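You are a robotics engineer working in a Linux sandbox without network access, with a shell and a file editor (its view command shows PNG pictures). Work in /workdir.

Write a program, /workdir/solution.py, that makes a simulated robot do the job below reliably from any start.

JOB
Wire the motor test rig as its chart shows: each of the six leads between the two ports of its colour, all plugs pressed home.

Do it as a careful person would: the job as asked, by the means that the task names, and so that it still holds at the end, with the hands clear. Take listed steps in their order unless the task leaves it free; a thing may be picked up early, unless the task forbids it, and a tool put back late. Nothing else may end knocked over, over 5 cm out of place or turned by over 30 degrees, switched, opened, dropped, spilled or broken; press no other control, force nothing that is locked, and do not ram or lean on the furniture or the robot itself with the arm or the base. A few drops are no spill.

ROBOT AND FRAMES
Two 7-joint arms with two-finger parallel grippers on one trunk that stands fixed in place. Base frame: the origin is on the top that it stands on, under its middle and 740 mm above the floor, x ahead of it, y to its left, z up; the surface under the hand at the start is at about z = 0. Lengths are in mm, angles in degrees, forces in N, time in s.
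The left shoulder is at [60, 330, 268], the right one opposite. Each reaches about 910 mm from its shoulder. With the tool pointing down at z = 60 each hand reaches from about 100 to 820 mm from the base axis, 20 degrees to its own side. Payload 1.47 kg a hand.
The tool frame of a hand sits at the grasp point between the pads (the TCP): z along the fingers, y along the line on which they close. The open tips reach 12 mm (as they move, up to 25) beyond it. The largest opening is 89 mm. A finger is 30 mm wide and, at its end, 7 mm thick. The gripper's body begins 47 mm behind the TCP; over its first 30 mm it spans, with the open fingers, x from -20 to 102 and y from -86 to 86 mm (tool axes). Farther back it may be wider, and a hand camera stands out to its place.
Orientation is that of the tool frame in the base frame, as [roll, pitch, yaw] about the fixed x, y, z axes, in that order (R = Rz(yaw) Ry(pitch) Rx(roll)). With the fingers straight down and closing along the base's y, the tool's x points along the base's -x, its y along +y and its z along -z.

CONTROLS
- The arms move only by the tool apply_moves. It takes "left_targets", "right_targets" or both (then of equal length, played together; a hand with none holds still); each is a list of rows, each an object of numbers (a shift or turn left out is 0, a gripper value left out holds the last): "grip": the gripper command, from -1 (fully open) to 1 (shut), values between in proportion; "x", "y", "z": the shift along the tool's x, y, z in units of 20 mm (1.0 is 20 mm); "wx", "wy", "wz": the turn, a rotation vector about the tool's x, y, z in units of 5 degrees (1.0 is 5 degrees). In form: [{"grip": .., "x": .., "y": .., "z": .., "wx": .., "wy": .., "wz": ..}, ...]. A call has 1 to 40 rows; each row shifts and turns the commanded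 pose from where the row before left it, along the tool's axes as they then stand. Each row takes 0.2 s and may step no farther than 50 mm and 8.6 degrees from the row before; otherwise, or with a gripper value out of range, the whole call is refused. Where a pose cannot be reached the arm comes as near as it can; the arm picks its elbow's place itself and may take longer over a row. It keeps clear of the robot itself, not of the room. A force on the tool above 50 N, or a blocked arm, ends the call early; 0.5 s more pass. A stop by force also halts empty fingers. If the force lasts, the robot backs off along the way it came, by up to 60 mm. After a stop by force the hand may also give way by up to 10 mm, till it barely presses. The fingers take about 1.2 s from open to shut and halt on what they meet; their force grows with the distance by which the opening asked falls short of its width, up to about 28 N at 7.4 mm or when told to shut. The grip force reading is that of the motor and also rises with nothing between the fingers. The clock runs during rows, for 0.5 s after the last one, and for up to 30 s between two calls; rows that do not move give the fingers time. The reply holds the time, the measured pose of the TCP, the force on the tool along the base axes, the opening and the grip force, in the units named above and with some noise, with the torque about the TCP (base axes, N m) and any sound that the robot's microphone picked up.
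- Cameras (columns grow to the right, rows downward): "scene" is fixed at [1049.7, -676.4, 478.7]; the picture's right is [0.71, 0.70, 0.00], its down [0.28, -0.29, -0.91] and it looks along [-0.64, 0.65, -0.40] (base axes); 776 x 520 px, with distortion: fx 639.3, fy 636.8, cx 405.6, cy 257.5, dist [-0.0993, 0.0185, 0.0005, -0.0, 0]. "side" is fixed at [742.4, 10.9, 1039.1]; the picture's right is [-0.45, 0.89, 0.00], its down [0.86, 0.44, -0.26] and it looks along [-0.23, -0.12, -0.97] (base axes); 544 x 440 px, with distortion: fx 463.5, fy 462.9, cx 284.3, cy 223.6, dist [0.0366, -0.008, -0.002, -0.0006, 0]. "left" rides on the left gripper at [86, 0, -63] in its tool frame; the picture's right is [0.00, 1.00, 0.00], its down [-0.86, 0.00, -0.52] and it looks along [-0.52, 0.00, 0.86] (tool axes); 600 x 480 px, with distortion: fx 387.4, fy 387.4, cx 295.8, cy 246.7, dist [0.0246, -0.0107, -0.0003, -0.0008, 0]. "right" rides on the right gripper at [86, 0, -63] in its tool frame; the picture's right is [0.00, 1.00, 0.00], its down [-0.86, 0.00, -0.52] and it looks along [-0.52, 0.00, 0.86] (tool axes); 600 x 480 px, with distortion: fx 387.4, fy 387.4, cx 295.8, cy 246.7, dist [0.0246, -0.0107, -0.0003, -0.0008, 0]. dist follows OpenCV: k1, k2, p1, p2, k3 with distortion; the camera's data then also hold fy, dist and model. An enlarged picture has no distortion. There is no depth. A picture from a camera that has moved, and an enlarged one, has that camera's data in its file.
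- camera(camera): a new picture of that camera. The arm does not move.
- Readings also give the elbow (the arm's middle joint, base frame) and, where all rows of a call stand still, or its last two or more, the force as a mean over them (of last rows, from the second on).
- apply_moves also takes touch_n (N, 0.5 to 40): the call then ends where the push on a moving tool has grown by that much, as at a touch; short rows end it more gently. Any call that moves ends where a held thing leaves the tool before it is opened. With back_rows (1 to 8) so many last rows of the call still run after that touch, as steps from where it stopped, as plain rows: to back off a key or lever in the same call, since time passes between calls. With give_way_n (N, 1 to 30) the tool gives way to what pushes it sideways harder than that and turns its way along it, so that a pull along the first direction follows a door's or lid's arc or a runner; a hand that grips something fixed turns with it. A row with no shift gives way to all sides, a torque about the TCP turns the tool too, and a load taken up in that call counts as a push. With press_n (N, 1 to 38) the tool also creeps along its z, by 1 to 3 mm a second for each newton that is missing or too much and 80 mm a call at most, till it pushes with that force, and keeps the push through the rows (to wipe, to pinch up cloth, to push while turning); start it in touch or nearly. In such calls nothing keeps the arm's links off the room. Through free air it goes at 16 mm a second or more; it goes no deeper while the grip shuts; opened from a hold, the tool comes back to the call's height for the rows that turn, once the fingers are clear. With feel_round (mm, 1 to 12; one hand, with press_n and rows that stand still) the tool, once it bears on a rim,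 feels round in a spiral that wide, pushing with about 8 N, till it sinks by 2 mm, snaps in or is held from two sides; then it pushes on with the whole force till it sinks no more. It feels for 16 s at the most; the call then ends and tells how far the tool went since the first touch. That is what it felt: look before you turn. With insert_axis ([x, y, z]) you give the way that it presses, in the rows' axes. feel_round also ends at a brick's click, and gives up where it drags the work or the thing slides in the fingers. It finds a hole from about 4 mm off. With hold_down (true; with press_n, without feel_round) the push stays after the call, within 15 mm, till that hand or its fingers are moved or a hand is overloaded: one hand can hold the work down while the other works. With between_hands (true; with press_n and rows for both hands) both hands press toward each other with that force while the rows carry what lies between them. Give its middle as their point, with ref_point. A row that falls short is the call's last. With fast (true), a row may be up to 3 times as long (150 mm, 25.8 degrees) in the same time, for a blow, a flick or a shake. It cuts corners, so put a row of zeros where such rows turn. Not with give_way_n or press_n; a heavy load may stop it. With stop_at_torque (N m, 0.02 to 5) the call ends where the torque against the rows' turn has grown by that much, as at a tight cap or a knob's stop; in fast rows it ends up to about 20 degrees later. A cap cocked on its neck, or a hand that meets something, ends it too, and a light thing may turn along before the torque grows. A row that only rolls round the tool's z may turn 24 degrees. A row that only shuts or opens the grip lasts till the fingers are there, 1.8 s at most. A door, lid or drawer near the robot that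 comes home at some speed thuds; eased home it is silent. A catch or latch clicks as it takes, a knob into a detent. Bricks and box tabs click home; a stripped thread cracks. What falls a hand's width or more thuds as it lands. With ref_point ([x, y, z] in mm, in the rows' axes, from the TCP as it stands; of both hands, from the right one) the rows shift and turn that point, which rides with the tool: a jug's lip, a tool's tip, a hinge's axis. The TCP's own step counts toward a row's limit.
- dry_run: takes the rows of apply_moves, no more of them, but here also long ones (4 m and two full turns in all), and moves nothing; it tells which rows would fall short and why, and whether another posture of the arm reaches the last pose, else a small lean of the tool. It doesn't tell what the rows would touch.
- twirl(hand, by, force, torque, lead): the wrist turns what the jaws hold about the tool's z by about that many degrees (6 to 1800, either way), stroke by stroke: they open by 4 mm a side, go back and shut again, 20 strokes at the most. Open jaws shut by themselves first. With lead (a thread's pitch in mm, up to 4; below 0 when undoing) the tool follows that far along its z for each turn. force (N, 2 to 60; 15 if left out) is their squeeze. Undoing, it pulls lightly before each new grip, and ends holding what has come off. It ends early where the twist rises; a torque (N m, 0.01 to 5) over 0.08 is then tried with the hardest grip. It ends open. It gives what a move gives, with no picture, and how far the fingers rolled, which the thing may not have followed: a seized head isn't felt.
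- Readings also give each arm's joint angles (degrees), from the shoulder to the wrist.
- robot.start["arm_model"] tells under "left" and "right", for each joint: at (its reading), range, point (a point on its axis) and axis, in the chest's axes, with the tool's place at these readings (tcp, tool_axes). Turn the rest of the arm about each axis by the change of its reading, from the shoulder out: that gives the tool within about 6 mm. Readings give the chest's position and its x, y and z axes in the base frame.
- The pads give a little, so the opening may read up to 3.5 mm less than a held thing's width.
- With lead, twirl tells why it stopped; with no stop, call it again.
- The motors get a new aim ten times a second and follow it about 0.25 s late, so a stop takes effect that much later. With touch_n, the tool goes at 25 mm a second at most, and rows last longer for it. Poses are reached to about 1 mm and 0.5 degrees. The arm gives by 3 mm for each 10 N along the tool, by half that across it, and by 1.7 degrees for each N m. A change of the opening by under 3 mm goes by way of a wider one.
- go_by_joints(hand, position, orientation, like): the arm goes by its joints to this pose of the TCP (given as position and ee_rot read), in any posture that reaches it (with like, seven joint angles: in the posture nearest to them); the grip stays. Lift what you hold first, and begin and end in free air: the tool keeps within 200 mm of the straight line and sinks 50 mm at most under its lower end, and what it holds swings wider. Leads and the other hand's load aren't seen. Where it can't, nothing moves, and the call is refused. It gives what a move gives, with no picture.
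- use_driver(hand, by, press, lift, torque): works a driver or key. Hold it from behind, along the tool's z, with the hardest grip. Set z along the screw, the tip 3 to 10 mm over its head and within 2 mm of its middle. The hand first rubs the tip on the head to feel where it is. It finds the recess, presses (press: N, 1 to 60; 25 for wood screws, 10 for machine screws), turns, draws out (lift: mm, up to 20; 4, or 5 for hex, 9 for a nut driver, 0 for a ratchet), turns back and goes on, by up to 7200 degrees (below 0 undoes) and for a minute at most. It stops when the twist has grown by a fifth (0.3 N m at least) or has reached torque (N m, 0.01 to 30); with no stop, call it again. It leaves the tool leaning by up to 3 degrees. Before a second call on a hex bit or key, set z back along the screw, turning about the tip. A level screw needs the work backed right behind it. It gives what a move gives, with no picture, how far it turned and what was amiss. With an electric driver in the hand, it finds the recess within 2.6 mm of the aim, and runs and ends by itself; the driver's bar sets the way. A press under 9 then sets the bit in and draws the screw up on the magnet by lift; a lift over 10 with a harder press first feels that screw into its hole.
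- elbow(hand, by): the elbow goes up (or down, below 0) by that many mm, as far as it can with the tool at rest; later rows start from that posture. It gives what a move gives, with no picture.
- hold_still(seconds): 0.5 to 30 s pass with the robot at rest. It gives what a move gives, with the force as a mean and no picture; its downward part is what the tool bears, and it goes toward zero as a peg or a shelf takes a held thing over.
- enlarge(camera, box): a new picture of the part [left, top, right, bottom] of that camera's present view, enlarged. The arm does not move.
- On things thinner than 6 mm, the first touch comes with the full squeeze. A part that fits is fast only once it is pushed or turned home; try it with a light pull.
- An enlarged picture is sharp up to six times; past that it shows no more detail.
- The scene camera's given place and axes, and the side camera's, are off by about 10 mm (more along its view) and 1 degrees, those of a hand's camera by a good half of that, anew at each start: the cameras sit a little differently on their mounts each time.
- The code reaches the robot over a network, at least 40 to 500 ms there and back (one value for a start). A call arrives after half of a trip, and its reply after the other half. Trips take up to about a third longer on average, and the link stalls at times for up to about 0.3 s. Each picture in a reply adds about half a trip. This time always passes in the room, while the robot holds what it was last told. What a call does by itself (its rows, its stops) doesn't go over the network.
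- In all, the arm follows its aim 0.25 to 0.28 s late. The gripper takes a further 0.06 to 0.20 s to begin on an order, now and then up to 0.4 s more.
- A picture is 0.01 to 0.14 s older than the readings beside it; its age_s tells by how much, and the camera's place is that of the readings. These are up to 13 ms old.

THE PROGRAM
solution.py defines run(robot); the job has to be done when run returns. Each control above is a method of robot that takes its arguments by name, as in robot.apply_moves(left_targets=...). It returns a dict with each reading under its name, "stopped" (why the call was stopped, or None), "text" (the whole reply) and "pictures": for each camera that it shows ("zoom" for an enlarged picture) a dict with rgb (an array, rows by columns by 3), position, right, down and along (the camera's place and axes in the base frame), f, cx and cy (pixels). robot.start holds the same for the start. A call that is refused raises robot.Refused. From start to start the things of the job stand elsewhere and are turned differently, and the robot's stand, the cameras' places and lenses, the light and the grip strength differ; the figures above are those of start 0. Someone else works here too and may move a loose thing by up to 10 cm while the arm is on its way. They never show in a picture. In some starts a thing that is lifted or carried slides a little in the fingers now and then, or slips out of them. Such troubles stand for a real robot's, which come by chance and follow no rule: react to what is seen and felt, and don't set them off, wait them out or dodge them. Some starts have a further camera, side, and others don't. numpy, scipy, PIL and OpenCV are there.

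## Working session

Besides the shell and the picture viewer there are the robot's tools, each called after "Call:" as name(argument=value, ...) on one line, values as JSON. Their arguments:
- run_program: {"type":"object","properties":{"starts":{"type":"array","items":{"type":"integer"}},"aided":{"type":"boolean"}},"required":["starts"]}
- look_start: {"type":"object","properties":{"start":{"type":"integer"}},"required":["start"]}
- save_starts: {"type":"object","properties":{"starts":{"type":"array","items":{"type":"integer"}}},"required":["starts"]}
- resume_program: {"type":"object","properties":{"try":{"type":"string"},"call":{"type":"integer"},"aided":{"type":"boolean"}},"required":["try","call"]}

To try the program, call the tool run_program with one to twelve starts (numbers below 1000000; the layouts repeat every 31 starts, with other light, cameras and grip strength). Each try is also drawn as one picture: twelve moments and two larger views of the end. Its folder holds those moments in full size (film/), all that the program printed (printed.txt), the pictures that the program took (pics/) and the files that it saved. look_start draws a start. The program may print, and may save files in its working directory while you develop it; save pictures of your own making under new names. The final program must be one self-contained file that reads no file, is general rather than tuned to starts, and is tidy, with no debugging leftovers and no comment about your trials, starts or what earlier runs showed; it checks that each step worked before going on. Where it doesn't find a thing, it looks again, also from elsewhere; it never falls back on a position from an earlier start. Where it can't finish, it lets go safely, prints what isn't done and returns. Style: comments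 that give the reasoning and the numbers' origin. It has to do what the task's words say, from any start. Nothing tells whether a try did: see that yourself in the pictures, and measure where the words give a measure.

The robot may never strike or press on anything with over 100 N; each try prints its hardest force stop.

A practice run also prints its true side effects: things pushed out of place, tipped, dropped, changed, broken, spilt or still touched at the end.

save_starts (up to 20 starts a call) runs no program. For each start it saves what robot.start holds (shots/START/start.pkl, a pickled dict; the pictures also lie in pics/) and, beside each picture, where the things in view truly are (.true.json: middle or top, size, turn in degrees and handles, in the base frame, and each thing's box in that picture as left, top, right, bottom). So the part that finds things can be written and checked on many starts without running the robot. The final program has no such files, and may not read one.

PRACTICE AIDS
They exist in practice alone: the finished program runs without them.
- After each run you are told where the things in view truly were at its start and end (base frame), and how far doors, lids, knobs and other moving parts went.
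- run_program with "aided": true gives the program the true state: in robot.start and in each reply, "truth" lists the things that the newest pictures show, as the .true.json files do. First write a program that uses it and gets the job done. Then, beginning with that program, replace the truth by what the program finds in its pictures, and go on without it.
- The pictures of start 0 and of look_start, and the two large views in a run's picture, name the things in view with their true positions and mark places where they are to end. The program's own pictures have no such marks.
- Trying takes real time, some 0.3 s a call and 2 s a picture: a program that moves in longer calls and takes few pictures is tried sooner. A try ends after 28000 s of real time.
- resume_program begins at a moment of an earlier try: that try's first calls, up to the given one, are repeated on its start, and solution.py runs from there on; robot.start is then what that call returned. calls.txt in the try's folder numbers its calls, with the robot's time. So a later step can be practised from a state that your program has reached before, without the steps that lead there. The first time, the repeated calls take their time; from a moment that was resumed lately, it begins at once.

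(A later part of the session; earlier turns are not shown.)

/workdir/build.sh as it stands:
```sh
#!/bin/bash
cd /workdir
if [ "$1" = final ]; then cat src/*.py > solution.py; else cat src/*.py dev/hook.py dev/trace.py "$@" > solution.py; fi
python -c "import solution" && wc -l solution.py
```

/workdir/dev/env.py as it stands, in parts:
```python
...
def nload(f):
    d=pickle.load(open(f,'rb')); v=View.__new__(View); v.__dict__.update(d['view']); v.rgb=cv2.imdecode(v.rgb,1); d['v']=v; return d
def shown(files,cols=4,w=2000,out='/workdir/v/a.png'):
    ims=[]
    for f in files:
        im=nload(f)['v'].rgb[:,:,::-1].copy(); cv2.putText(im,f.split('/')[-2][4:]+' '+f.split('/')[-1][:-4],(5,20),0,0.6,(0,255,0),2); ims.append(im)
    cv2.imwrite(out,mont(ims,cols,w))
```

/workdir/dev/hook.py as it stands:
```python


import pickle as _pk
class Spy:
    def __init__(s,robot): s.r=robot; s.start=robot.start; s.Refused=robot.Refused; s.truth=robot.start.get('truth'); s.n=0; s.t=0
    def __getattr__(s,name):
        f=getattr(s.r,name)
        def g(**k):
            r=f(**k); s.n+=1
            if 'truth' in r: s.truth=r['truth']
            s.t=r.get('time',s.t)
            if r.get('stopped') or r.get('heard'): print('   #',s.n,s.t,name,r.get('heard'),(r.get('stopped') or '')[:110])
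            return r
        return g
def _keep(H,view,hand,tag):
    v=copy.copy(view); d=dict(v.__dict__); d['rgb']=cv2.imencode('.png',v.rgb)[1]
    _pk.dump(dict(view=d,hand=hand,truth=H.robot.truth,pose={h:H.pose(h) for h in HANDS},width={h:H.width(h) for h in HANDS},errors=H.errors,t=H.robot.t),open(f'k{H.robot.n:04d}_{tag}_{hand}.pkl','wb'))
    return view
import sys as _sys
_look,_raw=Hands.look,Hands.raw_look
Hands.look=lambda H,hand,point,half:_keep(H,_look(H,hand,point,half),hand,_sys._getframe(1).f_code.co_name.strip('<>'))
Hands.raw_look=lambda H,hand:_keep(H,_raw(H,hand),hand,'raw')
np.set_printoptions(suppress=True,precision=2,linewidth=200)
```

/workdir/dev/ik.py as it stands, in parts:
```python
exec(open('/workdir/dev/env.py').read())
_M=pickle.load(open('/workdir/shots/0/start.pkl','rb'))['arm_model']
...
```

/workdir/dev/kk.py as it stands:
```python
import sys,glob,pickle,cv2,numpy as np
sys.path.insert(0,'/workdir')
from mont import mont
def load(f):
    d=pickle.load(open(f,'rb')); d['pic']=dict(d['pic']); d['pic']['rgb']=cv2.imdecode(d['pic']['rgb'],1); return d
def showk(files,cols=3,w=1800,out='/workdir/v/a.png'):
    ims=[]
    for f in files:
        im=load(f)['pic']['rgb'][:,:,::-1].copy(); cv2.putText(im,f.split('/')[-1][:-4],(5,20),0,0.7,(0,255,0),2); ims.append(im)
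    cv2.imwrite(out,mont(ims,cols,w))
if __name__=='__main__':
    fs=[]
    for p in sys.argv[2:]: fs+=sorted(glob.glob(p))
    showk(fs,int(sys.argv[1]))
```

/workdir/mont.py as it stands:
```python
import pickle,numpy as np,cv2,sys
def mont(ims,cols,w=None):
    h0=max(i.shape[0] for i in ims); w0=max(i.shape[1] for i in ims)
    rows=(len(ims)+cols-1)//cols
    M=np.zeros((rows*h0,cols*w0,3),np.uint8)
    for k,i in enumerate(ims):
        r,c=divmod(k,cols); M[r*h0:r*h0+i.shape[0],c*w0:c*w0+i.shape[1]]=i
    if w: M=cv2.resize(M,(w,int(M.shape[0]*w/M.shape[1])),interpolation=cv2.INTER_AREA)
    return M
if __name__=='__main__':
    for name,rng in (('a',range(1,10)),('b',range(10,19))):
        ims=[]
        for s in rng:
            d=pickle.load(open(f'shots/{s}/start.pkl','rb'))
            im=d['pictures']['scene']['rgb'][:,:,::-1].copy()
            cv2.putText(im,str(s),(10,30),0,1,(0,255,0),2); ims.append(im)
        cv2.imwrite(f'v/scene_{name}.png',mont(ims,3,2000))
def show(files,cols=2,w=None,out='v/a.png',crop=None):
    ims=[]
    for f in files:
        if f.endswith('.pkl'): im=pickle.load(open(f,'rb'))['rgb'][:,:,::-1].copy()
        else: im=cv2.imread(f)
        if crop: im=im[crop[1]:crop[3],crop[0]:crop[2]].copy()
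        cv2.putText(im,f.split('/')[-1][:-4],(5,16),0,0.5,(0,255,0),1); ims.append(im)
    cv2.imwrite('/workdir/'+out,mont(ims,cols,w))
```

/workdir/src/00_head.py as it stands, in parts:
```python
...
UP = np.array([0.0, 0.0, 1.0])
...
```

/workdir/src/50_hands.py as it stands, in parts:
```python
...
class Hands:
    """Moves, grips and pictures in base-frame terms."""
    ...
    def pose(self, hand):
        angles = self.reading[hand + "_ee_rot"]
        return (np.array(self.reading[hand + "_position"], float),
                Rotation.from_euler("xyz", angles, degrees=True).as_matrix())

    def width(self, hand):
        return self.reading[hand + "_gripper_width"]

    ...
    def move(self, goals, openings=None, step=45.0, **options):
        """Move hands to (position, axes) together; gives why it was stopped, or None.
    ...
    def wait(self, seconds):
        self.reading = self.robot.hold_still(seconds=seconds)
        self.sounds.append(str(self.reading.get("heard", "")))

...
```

```bash
cd /workdir; for s in 0; do grep -v "spot\|land\|force on the tool changed\|it sank and" runs/011_start$s/printed.txt | cut -c1-190 | head -110; done; grep -h "lead:\|sight_hanging" runs/011_start2/printed.txt | cut -c1-170
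```

```text
RIG [448.1  -21.62   0.13] {'left': array([  4.2 ,  -2.88, -12.13,   0.02,  -0.06,   0.31,   1.74]), 'right': array([ 0.9 , -1.14, -6.11, -0.34, -0.04, -0.05,  1.15])}
>> 14 26.6 pick red elb 519 526
   31 close_on right  -> True 12.3
>> 33 59.7 hand_over red right elb 558 562
   39 sight_hanging red left [ 443.7 -303.6  160. ] 68 -> P([ 433.7 -305.6  155.9] pin[-0.03  0.07 -1.  ] w-27 s0.91) 
   45 close_on left  -> True 12.5
>> 45 82.6 drop_end right elb 399 564
>> 47 85.7 hand_over red left elb 399 564
   53 sight_hanging red right [ 463.7 -288.6  120. ] -55 -> P([ 490.3 -286.7  107.4] pin[-0.02  0.04 -1.  ] w-17 s0.84) 
   60 close_on right  -> True 12.8
>> 60 106.0 plug_in red left elb 449 539
   64 measure red left -> P([448.9 -87.9  61.5] pin[ 0.   -0.02 -1.  ] w-27 s0.73) inhand [ 0.1  0.5 -0.1] [-0.02  0.01  0.01]
>> 68 117.2 press_home red left elb 494 543
   SEATED red left [ 0.3 -0.1  1.2] [0.5, -0.3, -8.3]
>> 72 125.7 plug_in red right elb 534 543
   75 measure red right -> P([ 463.6 -137.9   64.9] pin[ 0.01 -0.01 -1.  ] w-162 s0.73) inhand [ 1.8  0.1 -0.8] [ 0.01 -0.01 -0.01]
>> 79 134.0 press_home red right elb 509 539
   SEATED red right [ 0.4 -0.9 -0.3] [0.5, -0.2, -8.5]
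>> 83 142.6 pick blue elb 509 552
   94 close_on left  -> True 12.3
>> 96 167.8 hand_over blue left elb 564 558
   102 sight_hanging blue right [442.6 196.4 160. ] -68 -> P([439.5 194.7 152.9] pin[-0.08 -0.11 -0.99] w22 s0.81) 
   107 close_on right  -> True 12.3
>> 107 189.5 drop_end left elb 567 479
>> 109 192.3 hand_over blue right elb 566 476
   115 sight_hanging blue left [462.6 181.4 120. ] 55 -> P([492.4 191.3 104. ] pin[-0.   -0.07 -1.  ] w21 s0.87) 
   120 close_on left  -> True 13.2
>> 120 210.0 plug_in blue right elb 539 523
   124 measure blue right -> P([442.4  -9.1  61.6] pin[ 0.    0.04 -1.  ] w-155 s0.74) inhand [-11.3  -0.5   8.7] [-0.03 -0.02  0.01]
>> 124 214.8 drop_end right elb 533 533
blue lead: the plug has slid too far in the fingers
>> 129 226.9 hand_over blue left elb 552 560
blue lead: the hanging plug was not seen
>> 138 245.3 hand_over blue left elb 423 548
blue lead: the hanging plug was not seen
>> 147 262.3 hand_over blue left elb 415 547
blue lead: the hanging plug was not seen
>> 156 280.0 put_down blue elb 413 526
>> 162 309.6 pick black elb 561 561
   180 close_on right  -> True 11.8
>> 182 337.9 hand_over black right elb 560 565
   188 sight_hanging black left [ 443.7 -303.6  160. ] 68 -> P([ 435.9 -306.1  152.7] pin[-0.    0.06 -1.  ] w-25 s0.92) 
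   195 close_on left  -> True 12.7
>> 195 362.1 drop_end right elb 403 564
>> 197 364.9 hand_over black left elb 403 563
   203 sight_hanging black right [ 463.7 -288.6  120. ] -55 -> P([ 487.2 -287.6  106.2] pin[-0.01  0.07 -1.  ] w50 s0.82) 
   208 close_on right  -> True 13.2
>> 208 383.4 plug_in black left elb 453 537
   212 measure black left -> P([482.7 -89.4  65.7] pin[ 0.02 -0.   -1.  ] w-29 s0.69) inhand [ 0.8  0.4 -0.3] [ 0.    0.02 -0.  ]
>> 216 394.7 press_home black left elb 471 533
   SEATED black left [-0.1 -0.2  0.4] [0.2, 0.0, -8.7]
>> 220 408.6 plug_in black right elb 519 533
   223 measure black right -> P([ 492.1 -137.9   66.6] pin[ 0.01 -0.01 -1.  ] w-133 s0.74) inhand [-0.   0.4  0.2] [ 0.01  0.   -0.  ]
>> 227 416.9 press_home black right elb 483 529
   SEATED black right [-0.2 -0.4  0.1] [0.3, -0.5, -8.7]
>> 231 425.4 pick yellow elb 484 549
   242 close_on left  -> True 12.0
>> 244 451.0 hand_over yellow left elb 569 560
   250 sight_hanging yellow right [442.6 196.4 160. ] -68 -> P([443.1 199.9 153.4] pin[-0.05 -0.03 -1.  ] w22 s0.78) 
   255 close_on right  -> True 12.5
>> 255 474.4 drop_end left elb 563 473
>> 257 477.2 hand_over yellow right elb 564 473
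   263 sight_hanging yellow left [462.6 181.4 120. ] 55 -> P([481.1 184.7 104.1] pin[ 0.03 -0.07 -1.  ] w0 s0.88) 
   268 close_on left  -> True 12.9
>> 268 495.0 plug_in yellow right elb 545 515
   272 measure yellow right -> P([478.8 -21.   65.2] pin[-0.    0.01 -1.  ] w-151 s0.78) inhand [ 0.8  0.  -0.2] [-0. -0.  0.]
>> 274 504.3 press_home yellow right elb 516 508
   SEATED yellow right [ 0.3 -0.2  0. ] [0.6, -0.2, -8.4]
>> 278 513.7 plug_in yellow left elb 516 543
   281 measure yellow left -> P([465.   55.8  64. ] pin[ 0. -0. -1.] w7 s0.70) inhand [-0.4 -0.2 -0.7] [-0. -0.  0.]
>> 285 522.0 press_home yellow left elb 524 518
   SEATED yellow left [-0.1  0.3  0.4] [0.4, 0.1, -6.2]
>> 289 531.5 pick orange elb 554 518
   302 close_on left  -> False 6.8
orange lead: the fingers did not close on the plug
>> 305 561.8 pick orange elb 559 560
   316 close_on left  -> True 12.0
>> 318 585.5 hand_over orange left elb 566 555
orange lead: the hanging plug was not seen
>> 326 604.5 hand_over orange left elb 564 448
   332 sight_hanging orange right [442.6 196.4 176. ] -68 -> P([445.7 205.3 165.9] pin[-0.04 -0.03 -1.  ] w23 s0.81) 
   337 close_on right  -> True 12.3
>> 337 625.5 drop_end left elb 564 468
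   # 338 627.0 apply_moves thud 
>> 339 628.3 hand_over orange right elb 565 468
   345 sight_hanging orange left [462.6 181.4 136. ] 55 -> P([481.  182.1 116.1] pin[ 0.04 -0.03 -1.  ] w-5 s0.84) 
   350 close_on left  -> True 13.2
>> 350 648.5 plug_in orange right elb 547 503
   354 measure orange right -> P([508.8 -19.8  64.5] pin[-0.01  0.01 -1.  ] w-149 s0.78) inhand [-0.2 -0.1  0.9] [-0.01  0.    0.01]
>> 356 657.8 press_home orange right elb 501 483
   SEATED orange right [ 0.5 -0.3  0.2] [0.5, -0.4, -8.6]
>> 360 666.3 plug_in orange left elb 501 521
   363 measure orange left -> P([491.1  57.6  61.4] pin[ 0.  0. -1.] w-31 s0.74) inhand [ 0.9 -0.4  0.5] [ 0.  0. -0.]
>> 367 674.4 press_home orange left elb 513 490
   SEATED orange left [-0.5  0.1 -0.4] [0.1, 0.2, -6.7]
>> 371 697.1 pick white elb 544 490
   387 close_on right  -> True 14.0
>> 389 727.2 hand_over white right elb 560 532
   395 sight_hanging white left [ 443.7 -303.6  160. ] 68 -> P([ 429.1 -327.3  143.9] pin[ 0.01 -0.01 -1.  ] w160 s0.71) 
   401 close_on left  -> True 14.3
>> 401 751.2 drop_end right elb 402 547
>> 403 754.0 hand_over white left elb 402 543
white lead: the hanging plug was not seen
>> 412 771.4 hand_over white left elb 413 523
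   418 sight_hanging white right [ 463.7 -288.6  128. ] -55 -> P([ 456.9 -262.3   92.3] pin[-0.01  0.29 -0.96] w-6 s0.72) 
white lead: the hanging plug was not seen
>> 427 802.9 hand_over white left elb 495 515
white lead: the hanging plug was not seen
>> 436 822.3 hand_over white left elb 417 519
white lead: the hanging plug was not seen
   40 sight_hanging red left [ 393.8 -253.6  160. ] 68 -> P([ 385.5 -254.1  155. ] pin[-0.01  0.09 -1.  ] w20 s0.90) 
   53 sight_hanging red right [ 413.8 -238.6  120. ] -55 -> P([ 442.9 -238.1  108.8] pin[-0.02  0.04 -1.  ] w27 s0.84) 
   100 sight_hanging blue right [393.8 246.4 160. ] -68 -> P([393.7 246.  153.1] pin[-0.05 -0.05 -1.  ] w25 s0.82) 
   112 sight_hanging blue left [413.8 231.4 120. ] 55 -> P([432.4 236.5 101.3] pin[ 0.02 -0.06 -1.  ] w38 s0.84) 
black lead: the fingers did not close on the plug
   180 sight_hanging black left [ 393.8 -253.6  168. ] 68 -> P([ 392.9 -267.4  162.3] pin[-0.    0.07 -1.  ] w20 s0.89) 
   194 sight_hanging black right [ 413.8 -238.6  128. ] -55 -> P([ 452.8 -231.4  121.7] pin[-0.06  0.02 -1.  ] w-2 s0.91) 
   245 sight_hanging yellow right [393.8 246.4 160. ] -68 -> P([394.2 248.2 153. ] pin[-0.05 -0.03 -1.  ] w24 s0.83) 
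   258 sight_hanging yellow left [413.8 231.4 120. ] 55 -> P([432.4 232.  103.6] pin[ 0.03 -0.09 -1.  ] w3 s0.89) 
   305 sight_hanging orange right [393.8 246.4 160. ] -68 -> P([391.7 245.3 154.5] pin[-0.05 -0.04 -1.  ] w-19 s0.84) 
   318 sight_hanging orange left [413.8 231.4 120. ] 55 -> P([432.3 235.  104.9] pin[ 0.02 -0.07 -1.  ] w2 s0.87) 
   368 sight_hanging white left [ 393.8 -253.6  160. ] 68 -> P([ 379.7 -278.1  144.4] pin[ 0.02  0.02 -1.  ] w161 s0.72) 
white lead: the hanging plug was not seen
white lead: the hanging plug was not seen
white lead: the hanging plug was not seen
white lead: the hanging plug was not seen
```

```bash
cd /workdir; head -48 runs/011_start15/printed.txt | cut -c1-200 | grep -v "^   #" | head -20; sed -n '/pick blue/,/pick black/p' runs/011_start15/printed.txt | cut -c1-200; ls runs/011_start15/*lift*; python - <<'EOF'
exec(open('/workdir/dev/env.py').read())
fs=sorted(glob.glob('runs/011_start15/k0[01]*_lift_*.pkl'))[:7]
L=[]
al=sorted(glob.glob('runs/011_start15/k*.pkl'))
for f in fs[:6]:
    i=al.index(f); L+= [al[i-1],f]
shown(L,4,1800)
EOF
```

```text
RIG [397.39 -21.45   0.43] {'left': array([ 3.29,  1.03, -3.23,  0.28, -0.11,  0.92,  0.81]), 'right': array([ 0.3 , -5.68, -1.86,  0.62,  0.14,  0.07, -0.01])}
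>> 14 23.7 pick red elb 538 544
   20 spot left red 30 275 140 [6] -> [leftP([421.6 399.4  -3. ] pin[ 0.04  0.98 -0.2 ] w176 s0.63)] 
red lead: the plug is no longer where it was seen
>> 25 45.5 pick red elb 563 538
   31 spot left red 30 275 140 [6] -> [leftP([420.5 400.4 -11.9] pin[ 0.03  0.95 -0.31] w176 s0.63)] 
red lead: the plug is no longer where it was seen
>> 36 64.3 pick red elb 561 542
   42 spot left red 30 275 140 [6] -> [] 
   44 spot right red 30 -325 140 [6] -> [rightP([ 442.8 -299.6    5.8] pin[ 1.    0.05 -0.02] w93 s0.88)] 
   53 land right -5.582342339011774 -> None (array([ 433.9, -301.2,    1.1]), 19.2)
   54 close_on right  -> True 12.6
>> 56 95.5 hand_over red right elb 546 550
   GO FAIL left [ 377. -226.  209.] off [4.8 1.5 4. ] [0.2 0.1 0.4] [34.2, 19.2, 26.1, 107.8, 1.6, 28.3, 159.3]
red lead: a pose was out of reach
>> 61 110.1 hand_over red right elb 531 558
   67 sight_hanging red left [ 394.5 -303.5  160. ] 68 -> P([ 389.5 -301.6  156.1] pin[-0.01  0.08 -1.  ] w17 s0.92) 
   71 close_on left  -> True 12.0
>> 71 127.0 drop_end right elb 434 558
>> 73 129.6 hand_over red left elb 434 564
>> 107 197.4 pick blue elb 531 562
   110 spot left blue 30 275 140 [6] -> [leftP([422.  222.2   2.6] pin[ 1.    0.04 -0.06] w92 s0.87)] 
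   # 117 215.0 apply_moves None stopped in row 13 (left hand): the force on the tool changed by as much as was asked; the commanded pose now l
   118 land left -4.582127947978509 -> None (array([413.8, 222.5,   7.5]), 18.7)
   119 close_on left  -> False 0.0
blue lead: the fingers did not close on the plug
>> 122 224.4 pick blue elb 561 545
   125 spot left blue 30 275 140 [6] -> [leftP([422.9 221.9   3.6] pin[ 0.95 -0.01 -0.31] w84 s0.87)] 
   # 132 239.8 apply_moves None stopped in row 14 (left hand): the force on the tool changed by as much as was asked; the commanded pose now l
   133 land left -4.157717842693556 -> None (array([405. , 220.8,   7.3]), 19.5)
   134 close_on left  -> False 0.0
blue lead: the fingers did not close on the plug
>> 137 249.1 pick blue elb 559 545
   140 spot left blue 30 275 140 [6] -> [leftP([422.9 221.2   4.6] pin[ 0.96  0.05 -0.29] w93 s0.88)] 
   141 spot right blue 30 -325 140 [6] -> [] 
   143 spot left blue -160 275 120 [6] -> [leftP([194.  211.8  13.1] pin[-1.   -0.03  0.02] w-88 s0.85)] 
   144 spot right blue -160 -325 120 [6] -> [] 
   146 spot right blue 10 -170 140 [6, 16, 42, 60] -> [] 
   151 spot left blue 10 110 140 [6, 16, 42, 60] -> [leftP([421.4 222.1   1.5] pin[ 0.97  0.21 -0.16] w101 s0.76), leftP([426.8 203.6  35.9] pin[ 0.98  0.1  -0.14] w98 s0.66), leftP([415.9 187.8  64.5
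blue lead: the plug is no longer where it was seen
>> 156 277.4 pick blue elb 562 544
   159 spot left blue 30 275 140 [6] -> [leftP([423.4 220.6   5. ] pin[ 1.    0.04 -0.03] w92 s0.90)] 
   160 spot right blue 30 -325 140 [6] -> [] 
   163 spot left blue -160 275 120 [6] -> [leftP([202.5 213.1  21.6] pin[-1.   -0.03  0.02] w-88 s0.83), leftP([206.2 212.   -1.5] pin[ 0.82  0.04 -0.57] w68 s0.61)] 
   164 spot right blue -160 -325 120 [6] -> [] 
   166 spot right blue 10 -170 140 [6, 16, 42, 60] -> [] 
   170 spot left blue 10 110 140 [6, 16, 42, 60] -> [leftP([423.7 217.3   8.2] pin[ 1.    0.03 -0.05] w91 s0.76), leftP([428.4 206.7  34.4] pin[ 0.88  0.2  -0.44] w119 s0.70)] 
blue lead: the plug is no longer where it was seen
>> 175 304.1 put_down blue elb 559 544
>> 177 307.0 pick black elb 559 544
runs/011_start15/k0023_lift_left.pkl
runs/011_start15/k0034_lift_left.pkl
runs/011_start15/k0047_lift_right.pkl
runs/011_start15/k0113_lift_left.pkl
runs/011_start15/k0128_lift_left.pkl
runs/011_start15/k0154_lift_left.pkl
runs/011_start15/k0173_lift_left.pkl
runs/011_start15/k0188_lift_right.pkl
runs/011_start15/k0313_lift_left.pkl
runs/011_start15/k0375_lift_left.pkl
runs/011_start15/k0438_lift_right.pkl
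```

View /workdir/v/a.png

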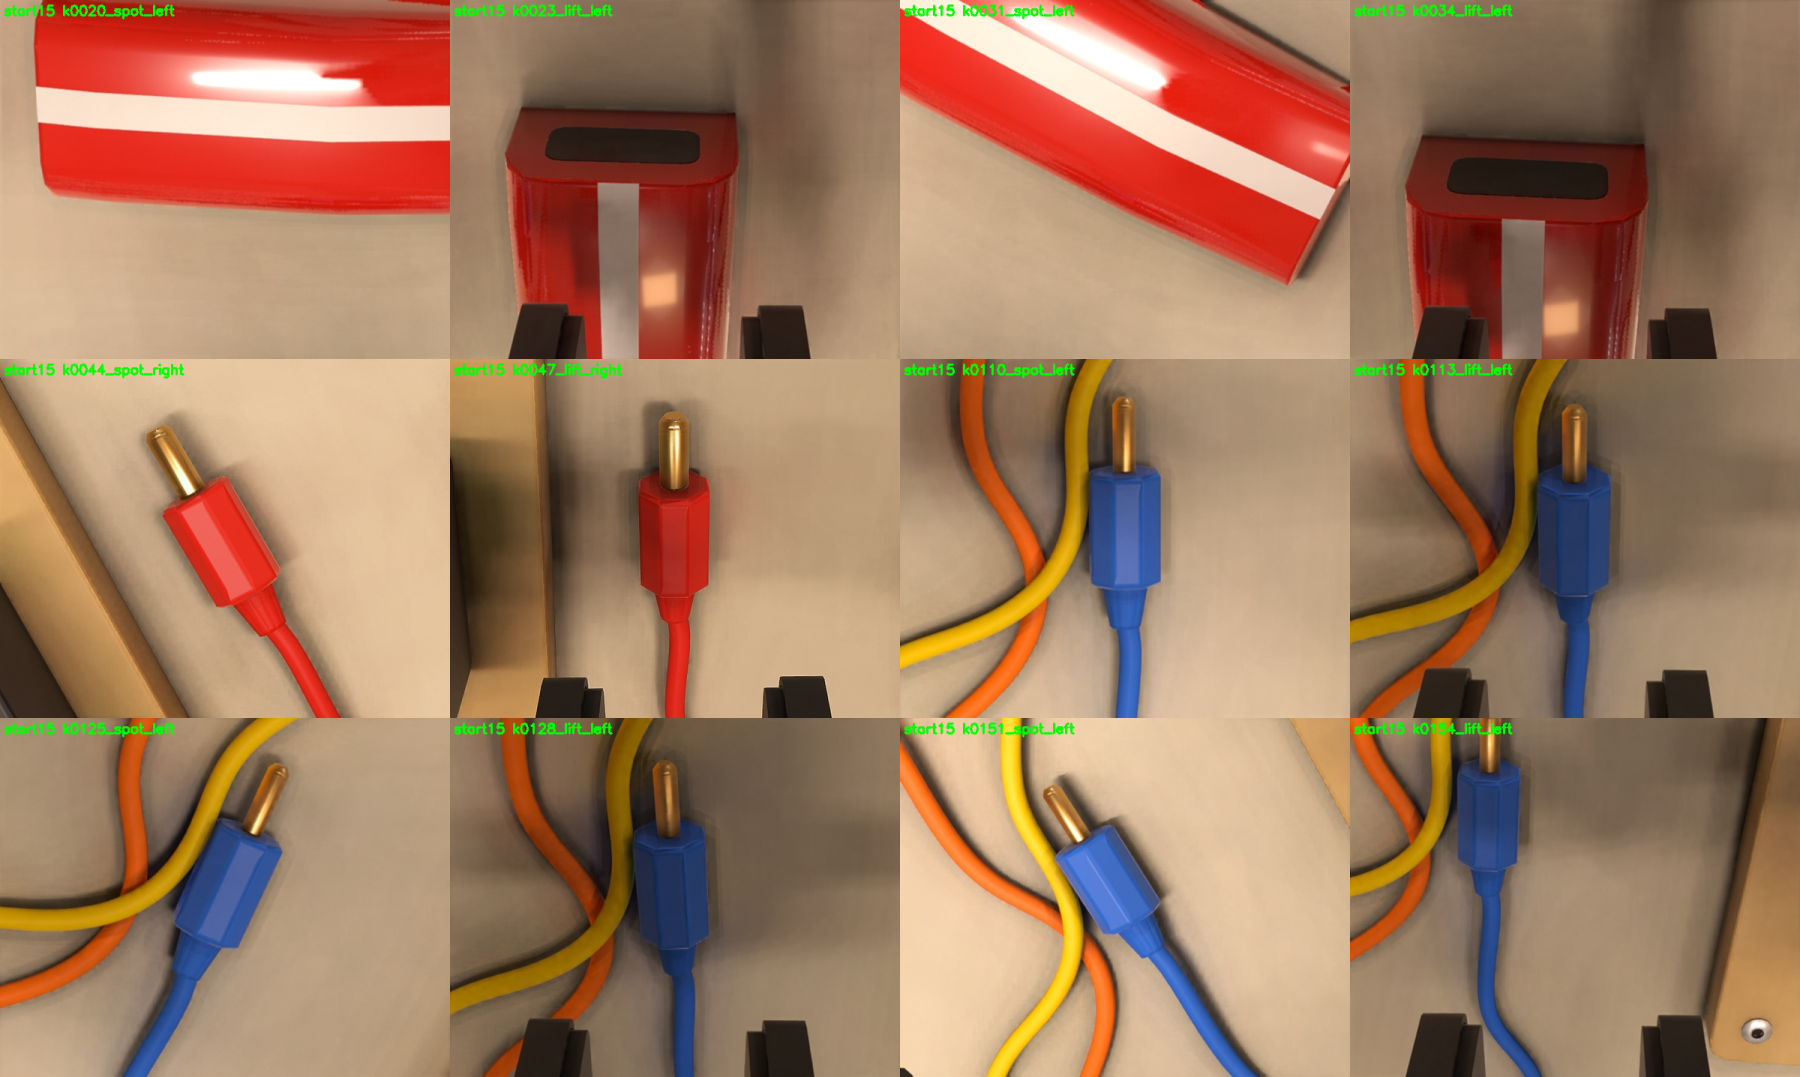

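```bash
cd /workdir; sed -n '/240 405.2 press_home/,/put_down black/p' runs/011_start15/printed.txt | grep "#" | cut -c1-200; python - <<'EOF'
exec(open('/workdir/dev/env.py').read())
L=[f for f in sorted(glob.glob('runs/011_start15/k02[3-9]*_measure_*.pkl')+glob.glob('runs/011_start15/k02[3-9]*_listcomp_*.pkl'))][:10]+sorted(glob.glob('runs/011_start0/k012[34]*.pkl'))
for f in L:
    d=nload(f); print(f,[(t['centre'],t['yaw'],t['tilt']) for t in d['truth'] if t['name'] in('black plug','blue plug') and t['centre'][2]>20],d['width'])
shown(L,4,1800)
EOF
```

```text
   # 241 417.7 apply_moves None stopped in row 10 (right hand): it sank and bears again, or is held from two sides; the commanded pose is now 
   # 255 441.5 apply_moves thud 
   # 261 453.4 apply_moves pop 
   # 283 494.7 apply_moves None stopped in row 10 (left hand): it sank and bears again, or is held from two sides; the commanded pose is now t
   # 296 512.9 apply_moves None stopped in row 10 (left hand): it sank and bears again, or is held from two sides; the commanded pose is now t
runs/011_start15/k0235_measure_left.pkl [([441.0, -136.0, 74.0], -166.0, 1), ([432.0, -89.0, 42.0], 16.0, 2)] {'left': 18.5, 'right': 13.3}
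runs/011_start15/k0236_measure_right.pkl [([441.0, -136.0, 74.0], -166.0, 1), ([432.0, -89.0, 42.0], 16.0, 2)] {'left': 18.5, 'right': 13.3}
runs/011_start15/k0242_measure_left.pkl [([443.0, -136.0, 48.0], -151.0, 4), ([432.0, -89.0, 42.0], 16.0, 2)] {'left': 18.5, 'right': 12.5}
runs/011_start15/k0243_measure_right.pkl [([443.0, -136.0, 48.0], -151.0, 4), ([432.0, -89.0, 42.0], 16.0, 2)] {'left': 18.5, 'right': 12.5}
runs/011_start15/k0248_measure_left.pkl [([443.0, -137.0, 75.0], -152.0, 1), ([432.0, -89.0, 42.0], 16.0, 2)] {'left': 18.5, 'right': 12.5}
runs/011_start15/k0249_measure_right.pkl [([443.0, -137.0, 75.0], -152.0, 1), ([432.0, -89.0, 42.0], 16.0, 2)] {'left': 18.5, 'right': 12.5}
runs/011_start15/k0277_measure_left.pkl [([451.0, -208.0, 111.0], -158.0, 5), ([433.0, -88.0, 73.0], 14.0, 0)] {'left': 12.3, 'right': 12.7}
runs/011_start15/k0278_measure_right.pkl [([451.0, -208.0, 111.0], -158.0, 5), ([433.0, -88.0, 73.0], 14.0, 0)] {'left': 12.3, 'right': 12.7}
runs/011_start15/k0284_measure_left.pkl [([451.0, -208.0, 111.0], -158.0, 5), ([433.0, -89.0, 45.0], 14.0, 2)] {'left': 12.3, 'right': 12.7}
runs/011_start15/k0285_measure_right.pkl [([451.0, -208.0, 111.0], -158.0, 5), ([433.0, -89.0, 45.0], 14.0, 2)] {'left': 12.3, 'right': 12.7}
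runs/011_start0/k0123_measure_left.pkl [([460.0, 89.0, 100.0], -30.0, 0), ([442.0, -9.0, 70.0], 159.0, 2)] {'left': 13.2, 'right': 12.3}
runs/011_start0/k0124_measure_right.pkl [([460.0, 89.0, 100.0], -30.0, 0), ([442.0, -9.0, 70.0], 159.0, 2)] {'left': 13.2, 'right': 12.3}
```

View /workdir/v/a.png

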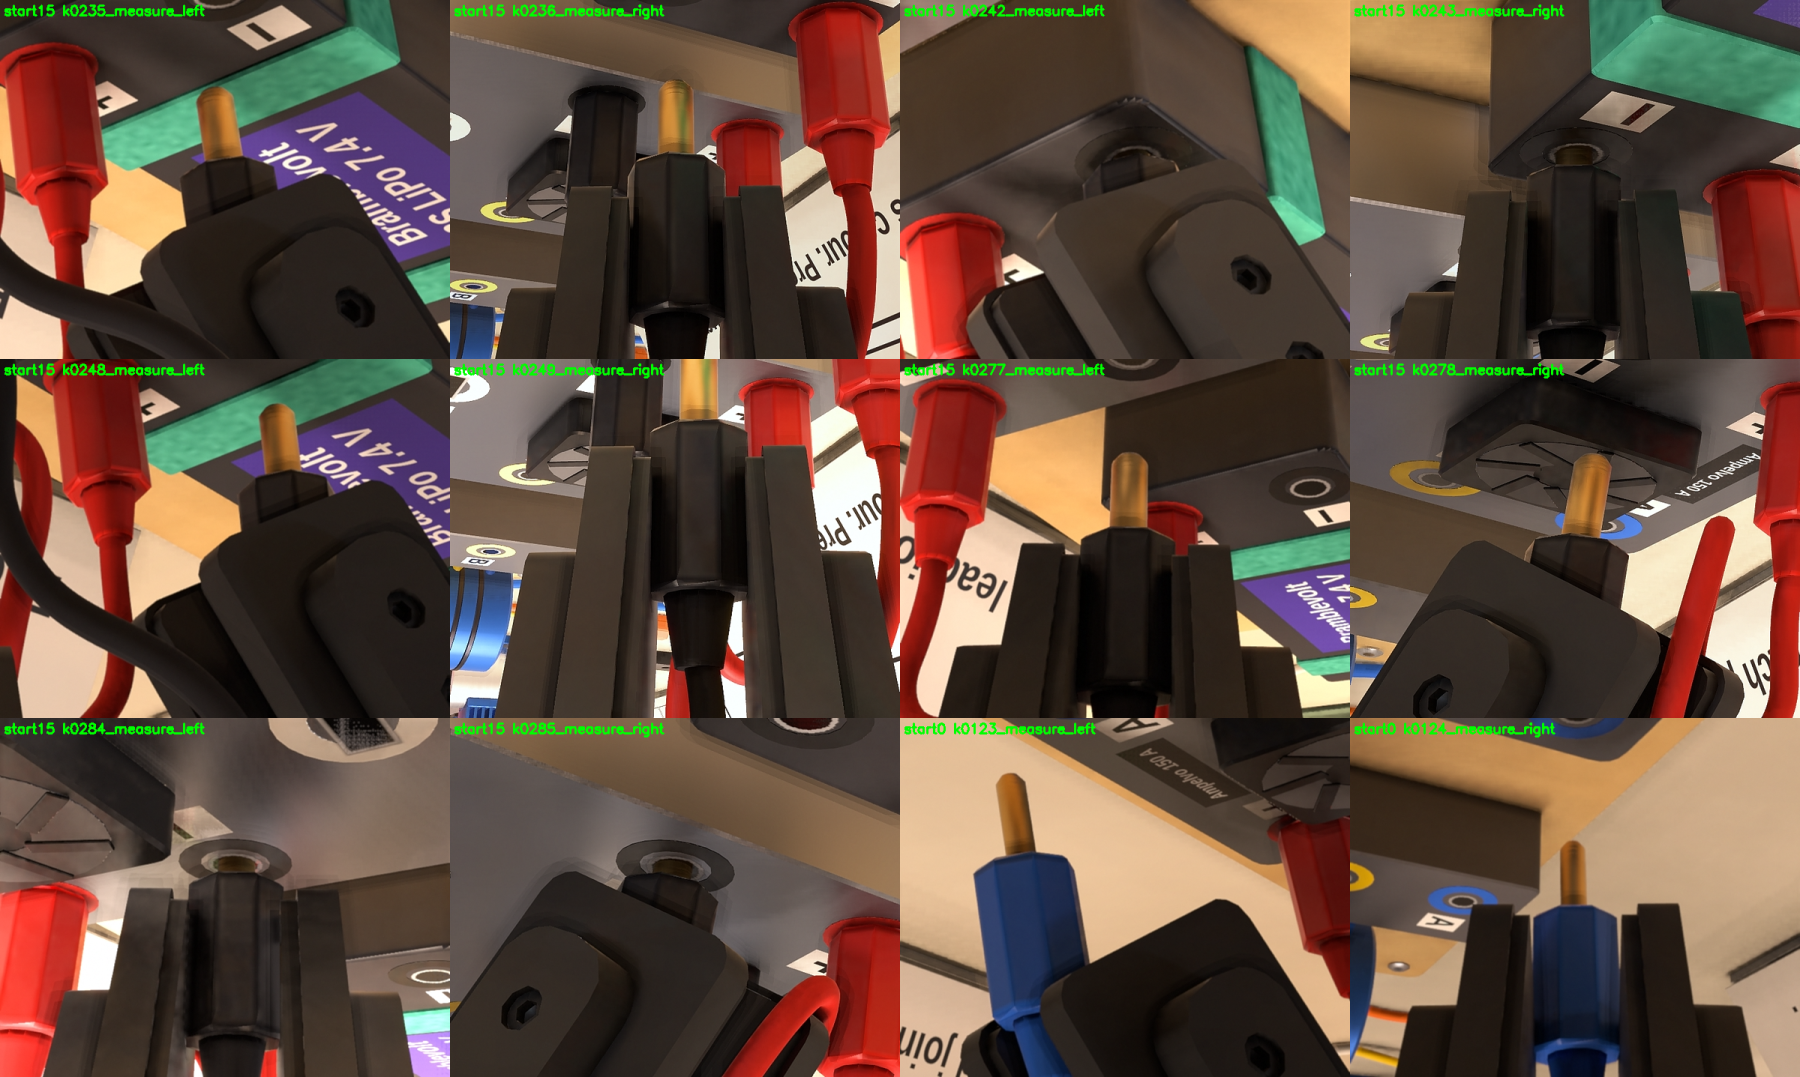

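```bash
cd /workdir; python - <<'EOF'
exec(open('/workdir/dev/env.py').read())
def pick(run,lo,hi): return [f for f in sorted(glob.glob(f'runs/{run}/k*_sight_hanging_*.pkl')) if lo<=int(f.split('/')[-1][1:5])<=hi]
L=pick('011_start0',98,145)+pick('011_start0',318,326)+pick('011_start15',445,455)+pick('011_start0',403,412)+pick('011_start2',377,386)
for f in L:
    d=nload(f); print(f[9:],[(t['name'],t['centre'],t.get('yaw'),t.get('tilt')) for t in d['truth'] if (t['name'].endswith('plug') and t['centre'][2]>50) or 'sensor' in t['name']])
shown(L,4,1800)
EOF
```

```text
start0/k0100_sight_hanging_right.pkl [('blue plug', [473.0, 282.0, 335.0], -20.0, 90), ('blue plug', [440.0, 196.0, 161.0], 157.0, 7), ('sensor lead', [367.0, -350.0, 3.0], None, None)]
start0/k0102_sight_hanging_right.pkl [('blue plug', [473.0, 282.0, 335.0], -20.0, 90), ('blue plug', [440.0, 196.0, 161.0], 157.0, 7), ('sensor lead', [367.0, -350.0, 3.0], None, None)]
start0/k0113_sight_hanging_left.pkl [('blue plug', [492.0, 193.0, 112.0], -19.0, 4), ('blue plug', [464.0, 127.0, 228.0], 152.0, 11), ('sensor lead', [367.0, -350.0, 3.0], None, None)]
start0/k0115_sight_hanging_left.pkl [('blue plug', [492.0, 193.0, 112.0], -19.0, 4), ('blue plug', [464.0, 127.0, 228.0], 152.0, 11), ('sensor lead', [367.0, -350.0, 3.0], None, None)]
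start0/k0133_sight_hanging_right.pkl [('blue plug', [467.0, -222.0, 242.0], -5.0, 13), ('blue plug', [463.0, -278.0, 129.0], 174.0, 39), ('sensor lead', [367.0, -350.0, 3.0], None, None)]
start0/k0135_sight_hanging_right.pkl [('blue plug', [467.0, -222.0, 242.0], -5.0, 13), ('blue plug', [464.0, -278.0, 129.0], 174.0, 39), ('sensor lead', [367.0, -350.0, 3.0], None, None)]
start0/k0142_sight_hanging_right.pkl [('blue plug', [468.0, -221.0, 251.0], -5.0, 13), ('blue plug', [464.0, -280.0, 139.0], 173.0, 38), ('sensor lead', [367.0, -350.0, 3.0], None, None)]
start0/k0144_sight_hanging_right.pkl [('blue plug', [468.0, -221.0, 251.0], -5.0, 13), ('blue plug', [464.0, -280.0, 139.0], 173.0, 38), ('sensor lead', [367.0, -350.0, 3.0], None, None)]
start0/k0322_sight_hanging_right.pkl [('blue plug', [460.0, 255.0, 362.0], 166.0, 133), ('blue plug', [480.0, 230.0, 163.0], -30.0, 44), ('orange plug', [475.0, 291.0, 346.0], -21.0, 94), ('orange plug', [443.0, 207.0, 166.0], 159.0, 4), ('sensor lead', [367.0, -350.0, 3.0], None, None)]
start0/k0324_sight_hanging_right.pkl [('blue plug', [460.0, 255.0, 362.0], 164.0, 133), ('blue plug', [476.0, 230.0, 163.0], -31.0, 44), ('orange plug', [476.0, 291.0, 346.0], -20.0, 94), ('orange plug', [443.0, 207.0, 166.0], 159.0, 4), ('sensor lead', [367.0, -350.0, 3.0], None, None)]
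start15/k0449_sight_hanging_left.pkl [('sensor lead', [378.0, -336.0, 260.0], None, None)]
start15/k0451_sight_hanging_left.pkl [('sensor lead', [378.0, -336.0, 260.0], None, None)]
start0/k0407_sight_hanging_right.pkl [('sensor lead', [458.0, -260.0, 201.0], None, None)]
start0/k0409_sight_hanging_right.pkl [('sensor lead', [458.0, -260.0, 201.0], None, None)]
start2/k0381_sight_hanging_right.pkl [('sensor lead', [405.0, -212.0, 198.0], None, None)]
start2/k0383_sight_hanging_right.pkl [('sensor lead', [405.0, -212.0, 198.0], None, None)]
```

View /workdir/v/a.png

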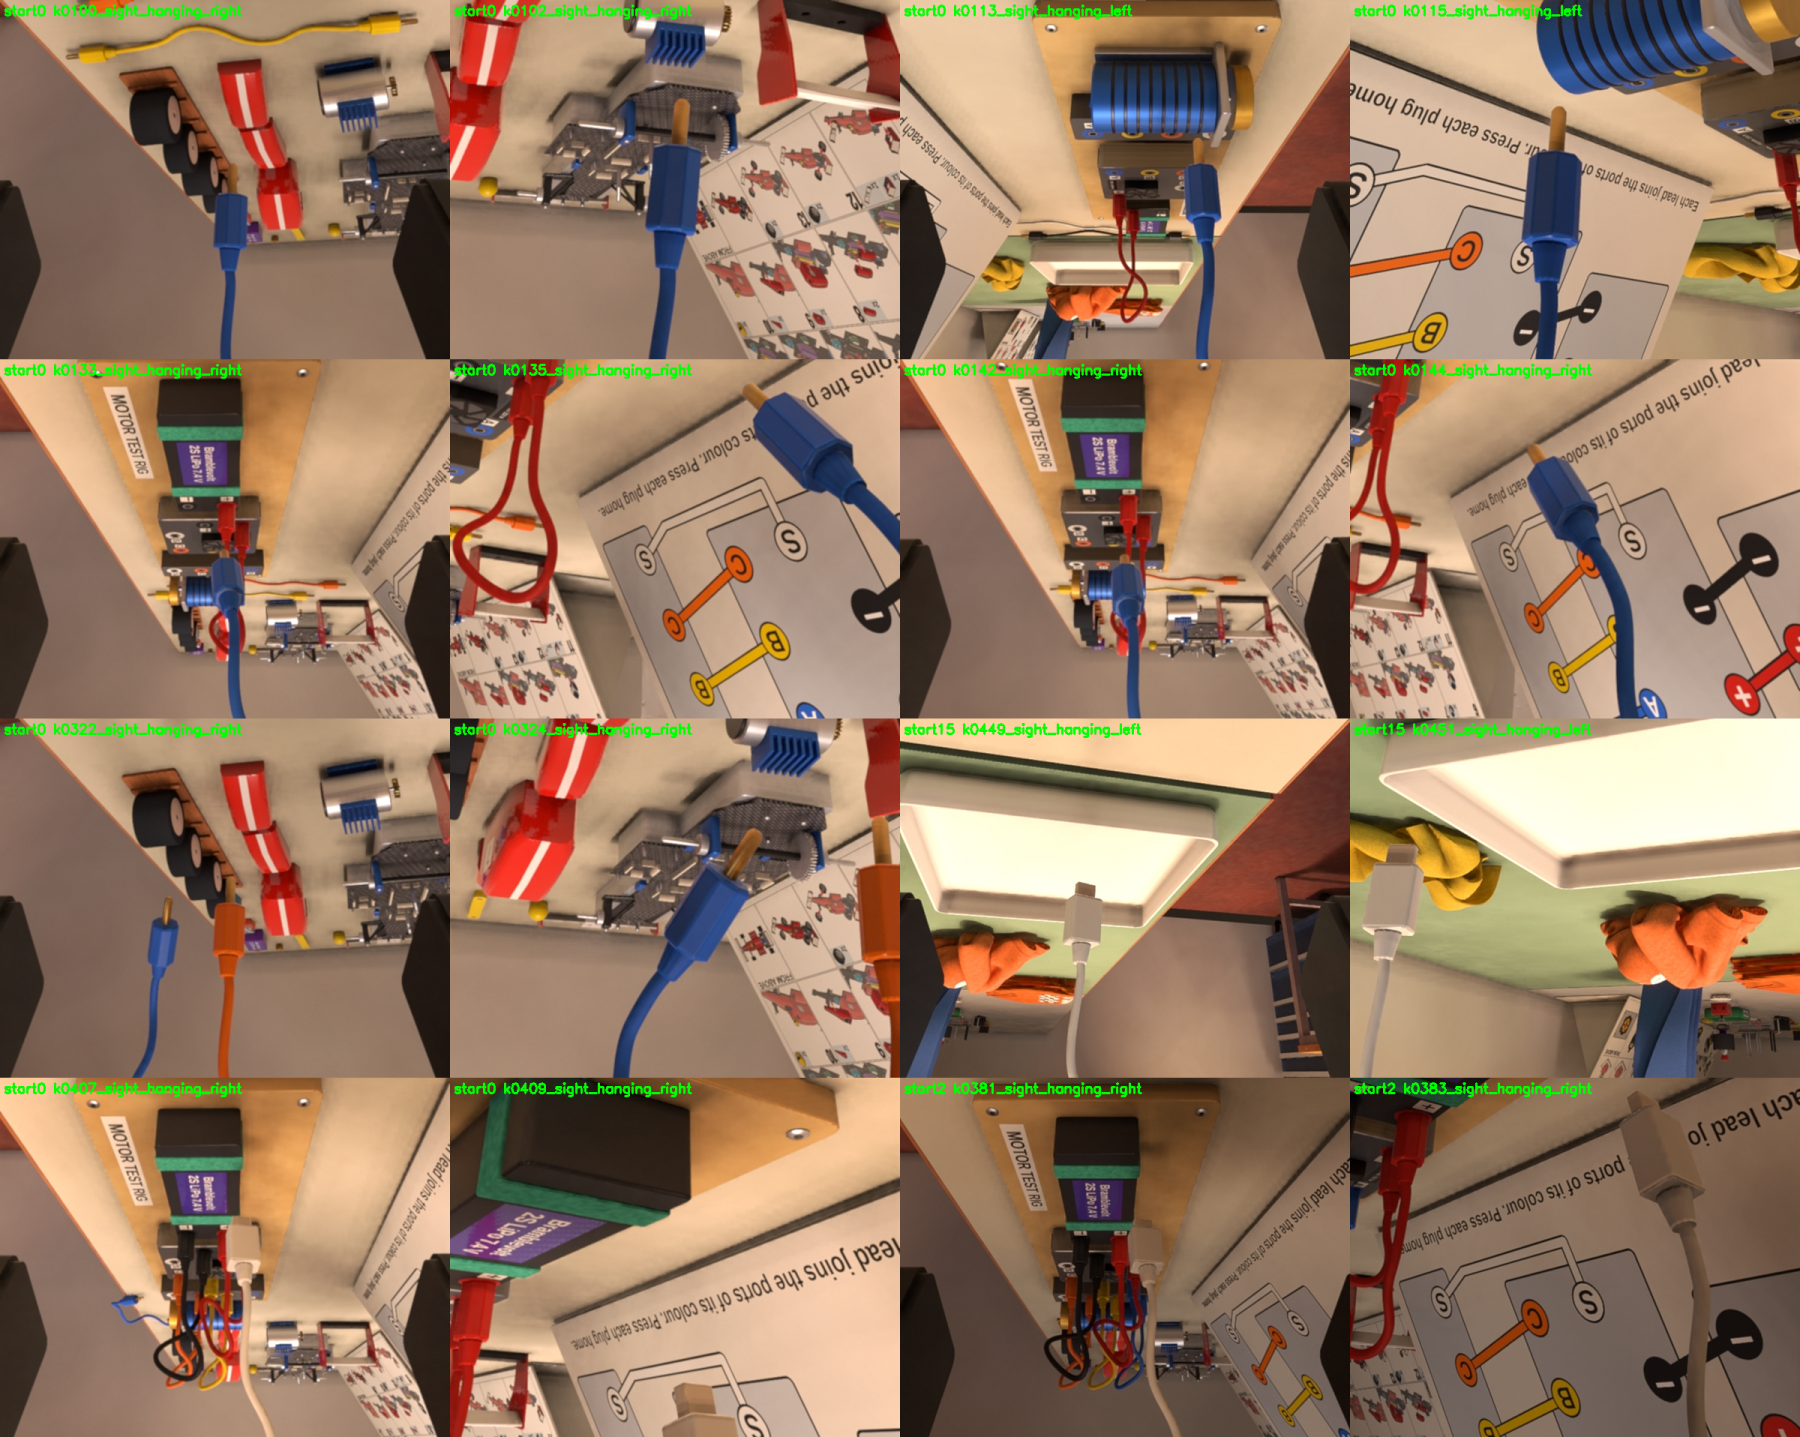

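```bash
cd /workdir; cat > dev/x_press.py <<'EOF'

def run(robot):
    R=Spy(robot); H=Hands(R); h='left'
    H.wait(1); f0=np.array(H.reading[h+'_force']); print('f0',f0,H.pose(h)[0],H.width(h),H.reading[h+'_grip_force'])
    def tr():
        R.camera(camera='left'); return [(t['centre'],t['tilt']) for t in R.truth if t['name']=='black plug' and t['centre'][2]<90]
    p0,A=H.aim[h]
    for d in [3,5,7,9,11,12,13,14,15,16,17,18,19,20,21,22,23,24]:
        H.move({h:(p0-UP*d,A)}); H.aim[h]=(p0-UP*d,A); H.wait(0.5)
        print(d,(H.pose(h)[0]-p0).round(1),(np.array(H.reading[h+'_force'])-f0).round(1),H.reading[h+'_ft_torque'],tr() if d>12 else '')
EOF
./build.sh dev/x_press.py; sed -n 276,286p runs/011_start15/calls.txt
```

```text
1261 solution.py
276 485.6 s apply_moves
277 485.9 s enlarge
278 486.4 s enlarge
279 488.3 s apply_moves
280 489.4 s apply_moves
281 490.4 s apply_moves
282 491.4 s apply_moves
283 494.7 s apply_moves
284 495.0 s enlarge
285 495.4 s enlarge
286 497.9 s hold_still
```

Call:
resume_program(try="011_start15", call=282, aided=true)

```text
start 15: the program ran to its end; ended at 541 s after 51 calls; force stops 0; side effects: rig black lead a is still touched; rig black lead b is still touched; rig red lead is still touched; picture: runs/012_start15/film.png
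truly, at the start (base frame, mm): red lead middle [325.0, -304.0, 3.0]; red plug middle [435.0, -299.0, 6.0], turned -88.0 degrees; red plug middle [215.0, -308.0, 6.0], turned 92.0 degrees; black lead middle [368.0, -403.0, 3.0]; black plug middle [479.0, -403.0, 6.0], turned -90.0 degrees; black plug middle [257.0, -403.0, 6.0], turned 90.0 degrees; blue lead middle [306.0, 218.0, 3.0]; blue plug middle [416.0, 222.0, 6.0], turned -88.0 degrees; blue plug middle [196.0, 214.0, 6.0], turned 92.0 degrees; yellow lead middle [388.0, 255.0, 4.0]; yellow plug middle [487.0, 204.0, 6.0], turned -115.0 degrees; yellow plug middle [287.0, 298.0, 6.0], turned 65.0 degrees; orange lead middle [374.0, 253.0, 3.0]; orange plug middle [484.0, 247.0, 6.0], turned -93.0 degrees; orange plug middle [263.0, 258.0, 6.0], turned 87.0 degrees; sensor lead middle [315.0, -355.0, 3.0]
truly, at the end (base frame, mm): red lead middle [417.0, -104.0, 74.0]; red plug middle [413.0, -137.0, 45.0], turned -153.0 degrees; red plug middle [400.0, -89.0, 42.0], turned 14.0 degrees; black lead middle [443.0, -144.0, 125.0]; black plug middle [451.0, -208.0, 111.0], turned -158.0 degrees; black plug middle [433.0, -89.0, 42.0], turned 15.0 degrees; blue lead middle [306.0, 217.0, 3.0]; blue plug middle [417.0, 221.0, 6.0], turned -88.0 degrees; blue plug middle [196.0, 214.0, 6.0], turned 92.0 degrees; yellow lead middle [388.0, 254.0, 4.0]; yellow plug middle [488.0, 204.0, 6.0], turned -115.0 degrees; yellow plug middle [287.0, 297.0, 6.0], turned 63.0 degrees; orange lead middle [373.0, 251.0, 3.0]; orange plug middle [483.0, 247.0, 6.0], turned -91.0 degrees; orange plug middle [263.0, 258.0, 6.0], turned 87.0 degrees; sensor lead middle [315.0, -355.0, 3.0]
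f0 [-0.2 -0.2  0.3] [436.  -83.4  80.3] 12.3 27.4
3 [-0.5 -0.6 -3. ] [ 1.  -0.2  0. ] [-0.01, 0.02, 0.01] 
5 [-0.7 -0.5 -4.4] [-1.3  0.9  1.6] [0.03, 0.1, -0.02] 
7 [-0.8 -0.4 -5.3] [-2.1  0.3  3.4] [-0.03, 0.07, -0.03] 
9 [-0.6 -0.5 -6.7] [-2.3  0.5  5.1] [-0.01, 0.14, -0.02] 
11 [-0.7 -0.3 -8.8] [-3.1  0.3  3.7] [-0.01, 0.07, -0.02] 
12 [-0.7 -0.3 -9.2] [-3.1  0.3  6. ] [-0.02, 0.14, 0.01] 
13 [-0.5 -0.5 -9.8] [-3.   0.8  7.3] [0.02, 0.19, 0.0] [([433.0, -89.0, 47.0], 2)]
14 [ -0.5  -0.6 -10. ] [-3.8  1.3  8.6] [-0.01, 0.2, -0.05] [([433.0, -89.0, 47.0], 2)]
15 [ -0.7  -0.4 -10.4] [-3.4  2.   9.7] [0.02, 0.2, 0.02] [([433.0, -89.0, 47.0], 2)]
16 [ -0.6  -0.5 -10.9] [-4.3  2.8 13.1] [0.02, 0.26, -0.01] [([433.0, -89.0, 46.0], 2)]
17 [ -0.6  -0.5 -11.1] [-4.3  4.  12.1] [0.04, 0.26, -0.01] [([433.0, -89.0, 46.0], 2)]
18 [ -0.7  -0.6 -13.3] [-4.5  1.6  9.5] [0.01, 0.17, -0.01] [([433.0, -89.0, 43.0], 2)]
   # 34 525.5 apply_moves snap 
19 [ -0.7  -0.8 -14.9] [-4.5  2.2 10.7] [0.03, 0.21, 0.0] [([433.0, -89.0, 42.0], 2)]
20 [ -0.7  -0.8 -15.2] [-3.9  2.1 10.9] [0.04, 0.23, 0.01] [([433.0, -89.0, 42.0], 2)]
21 [ -0.7  -0.8 -15.2] [-4.4  3.1 12.3] [0.07, 0.19, -0.04] [([433.0, -89.0, 42.0], 2)]
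22 [ -0.7  -0.9 -15.3] [-6.3  4.  15.9] [0.08, 0.2, -0.04] [([433.0, -89.0, 42.0], 2)]
23 [ -0.6  -0.9 -15.3] [-4.8  4.3 17.1] [0.09, 0.28, -0.04] [([433.0, -89.0, 42.0], 2)]
24 [ -0.6  -1.  -15.3] [-7.1  5.3 19.6] [0.14, 0.28, -0.07] [([433.0, -89.0, 42.0], 2)]
```

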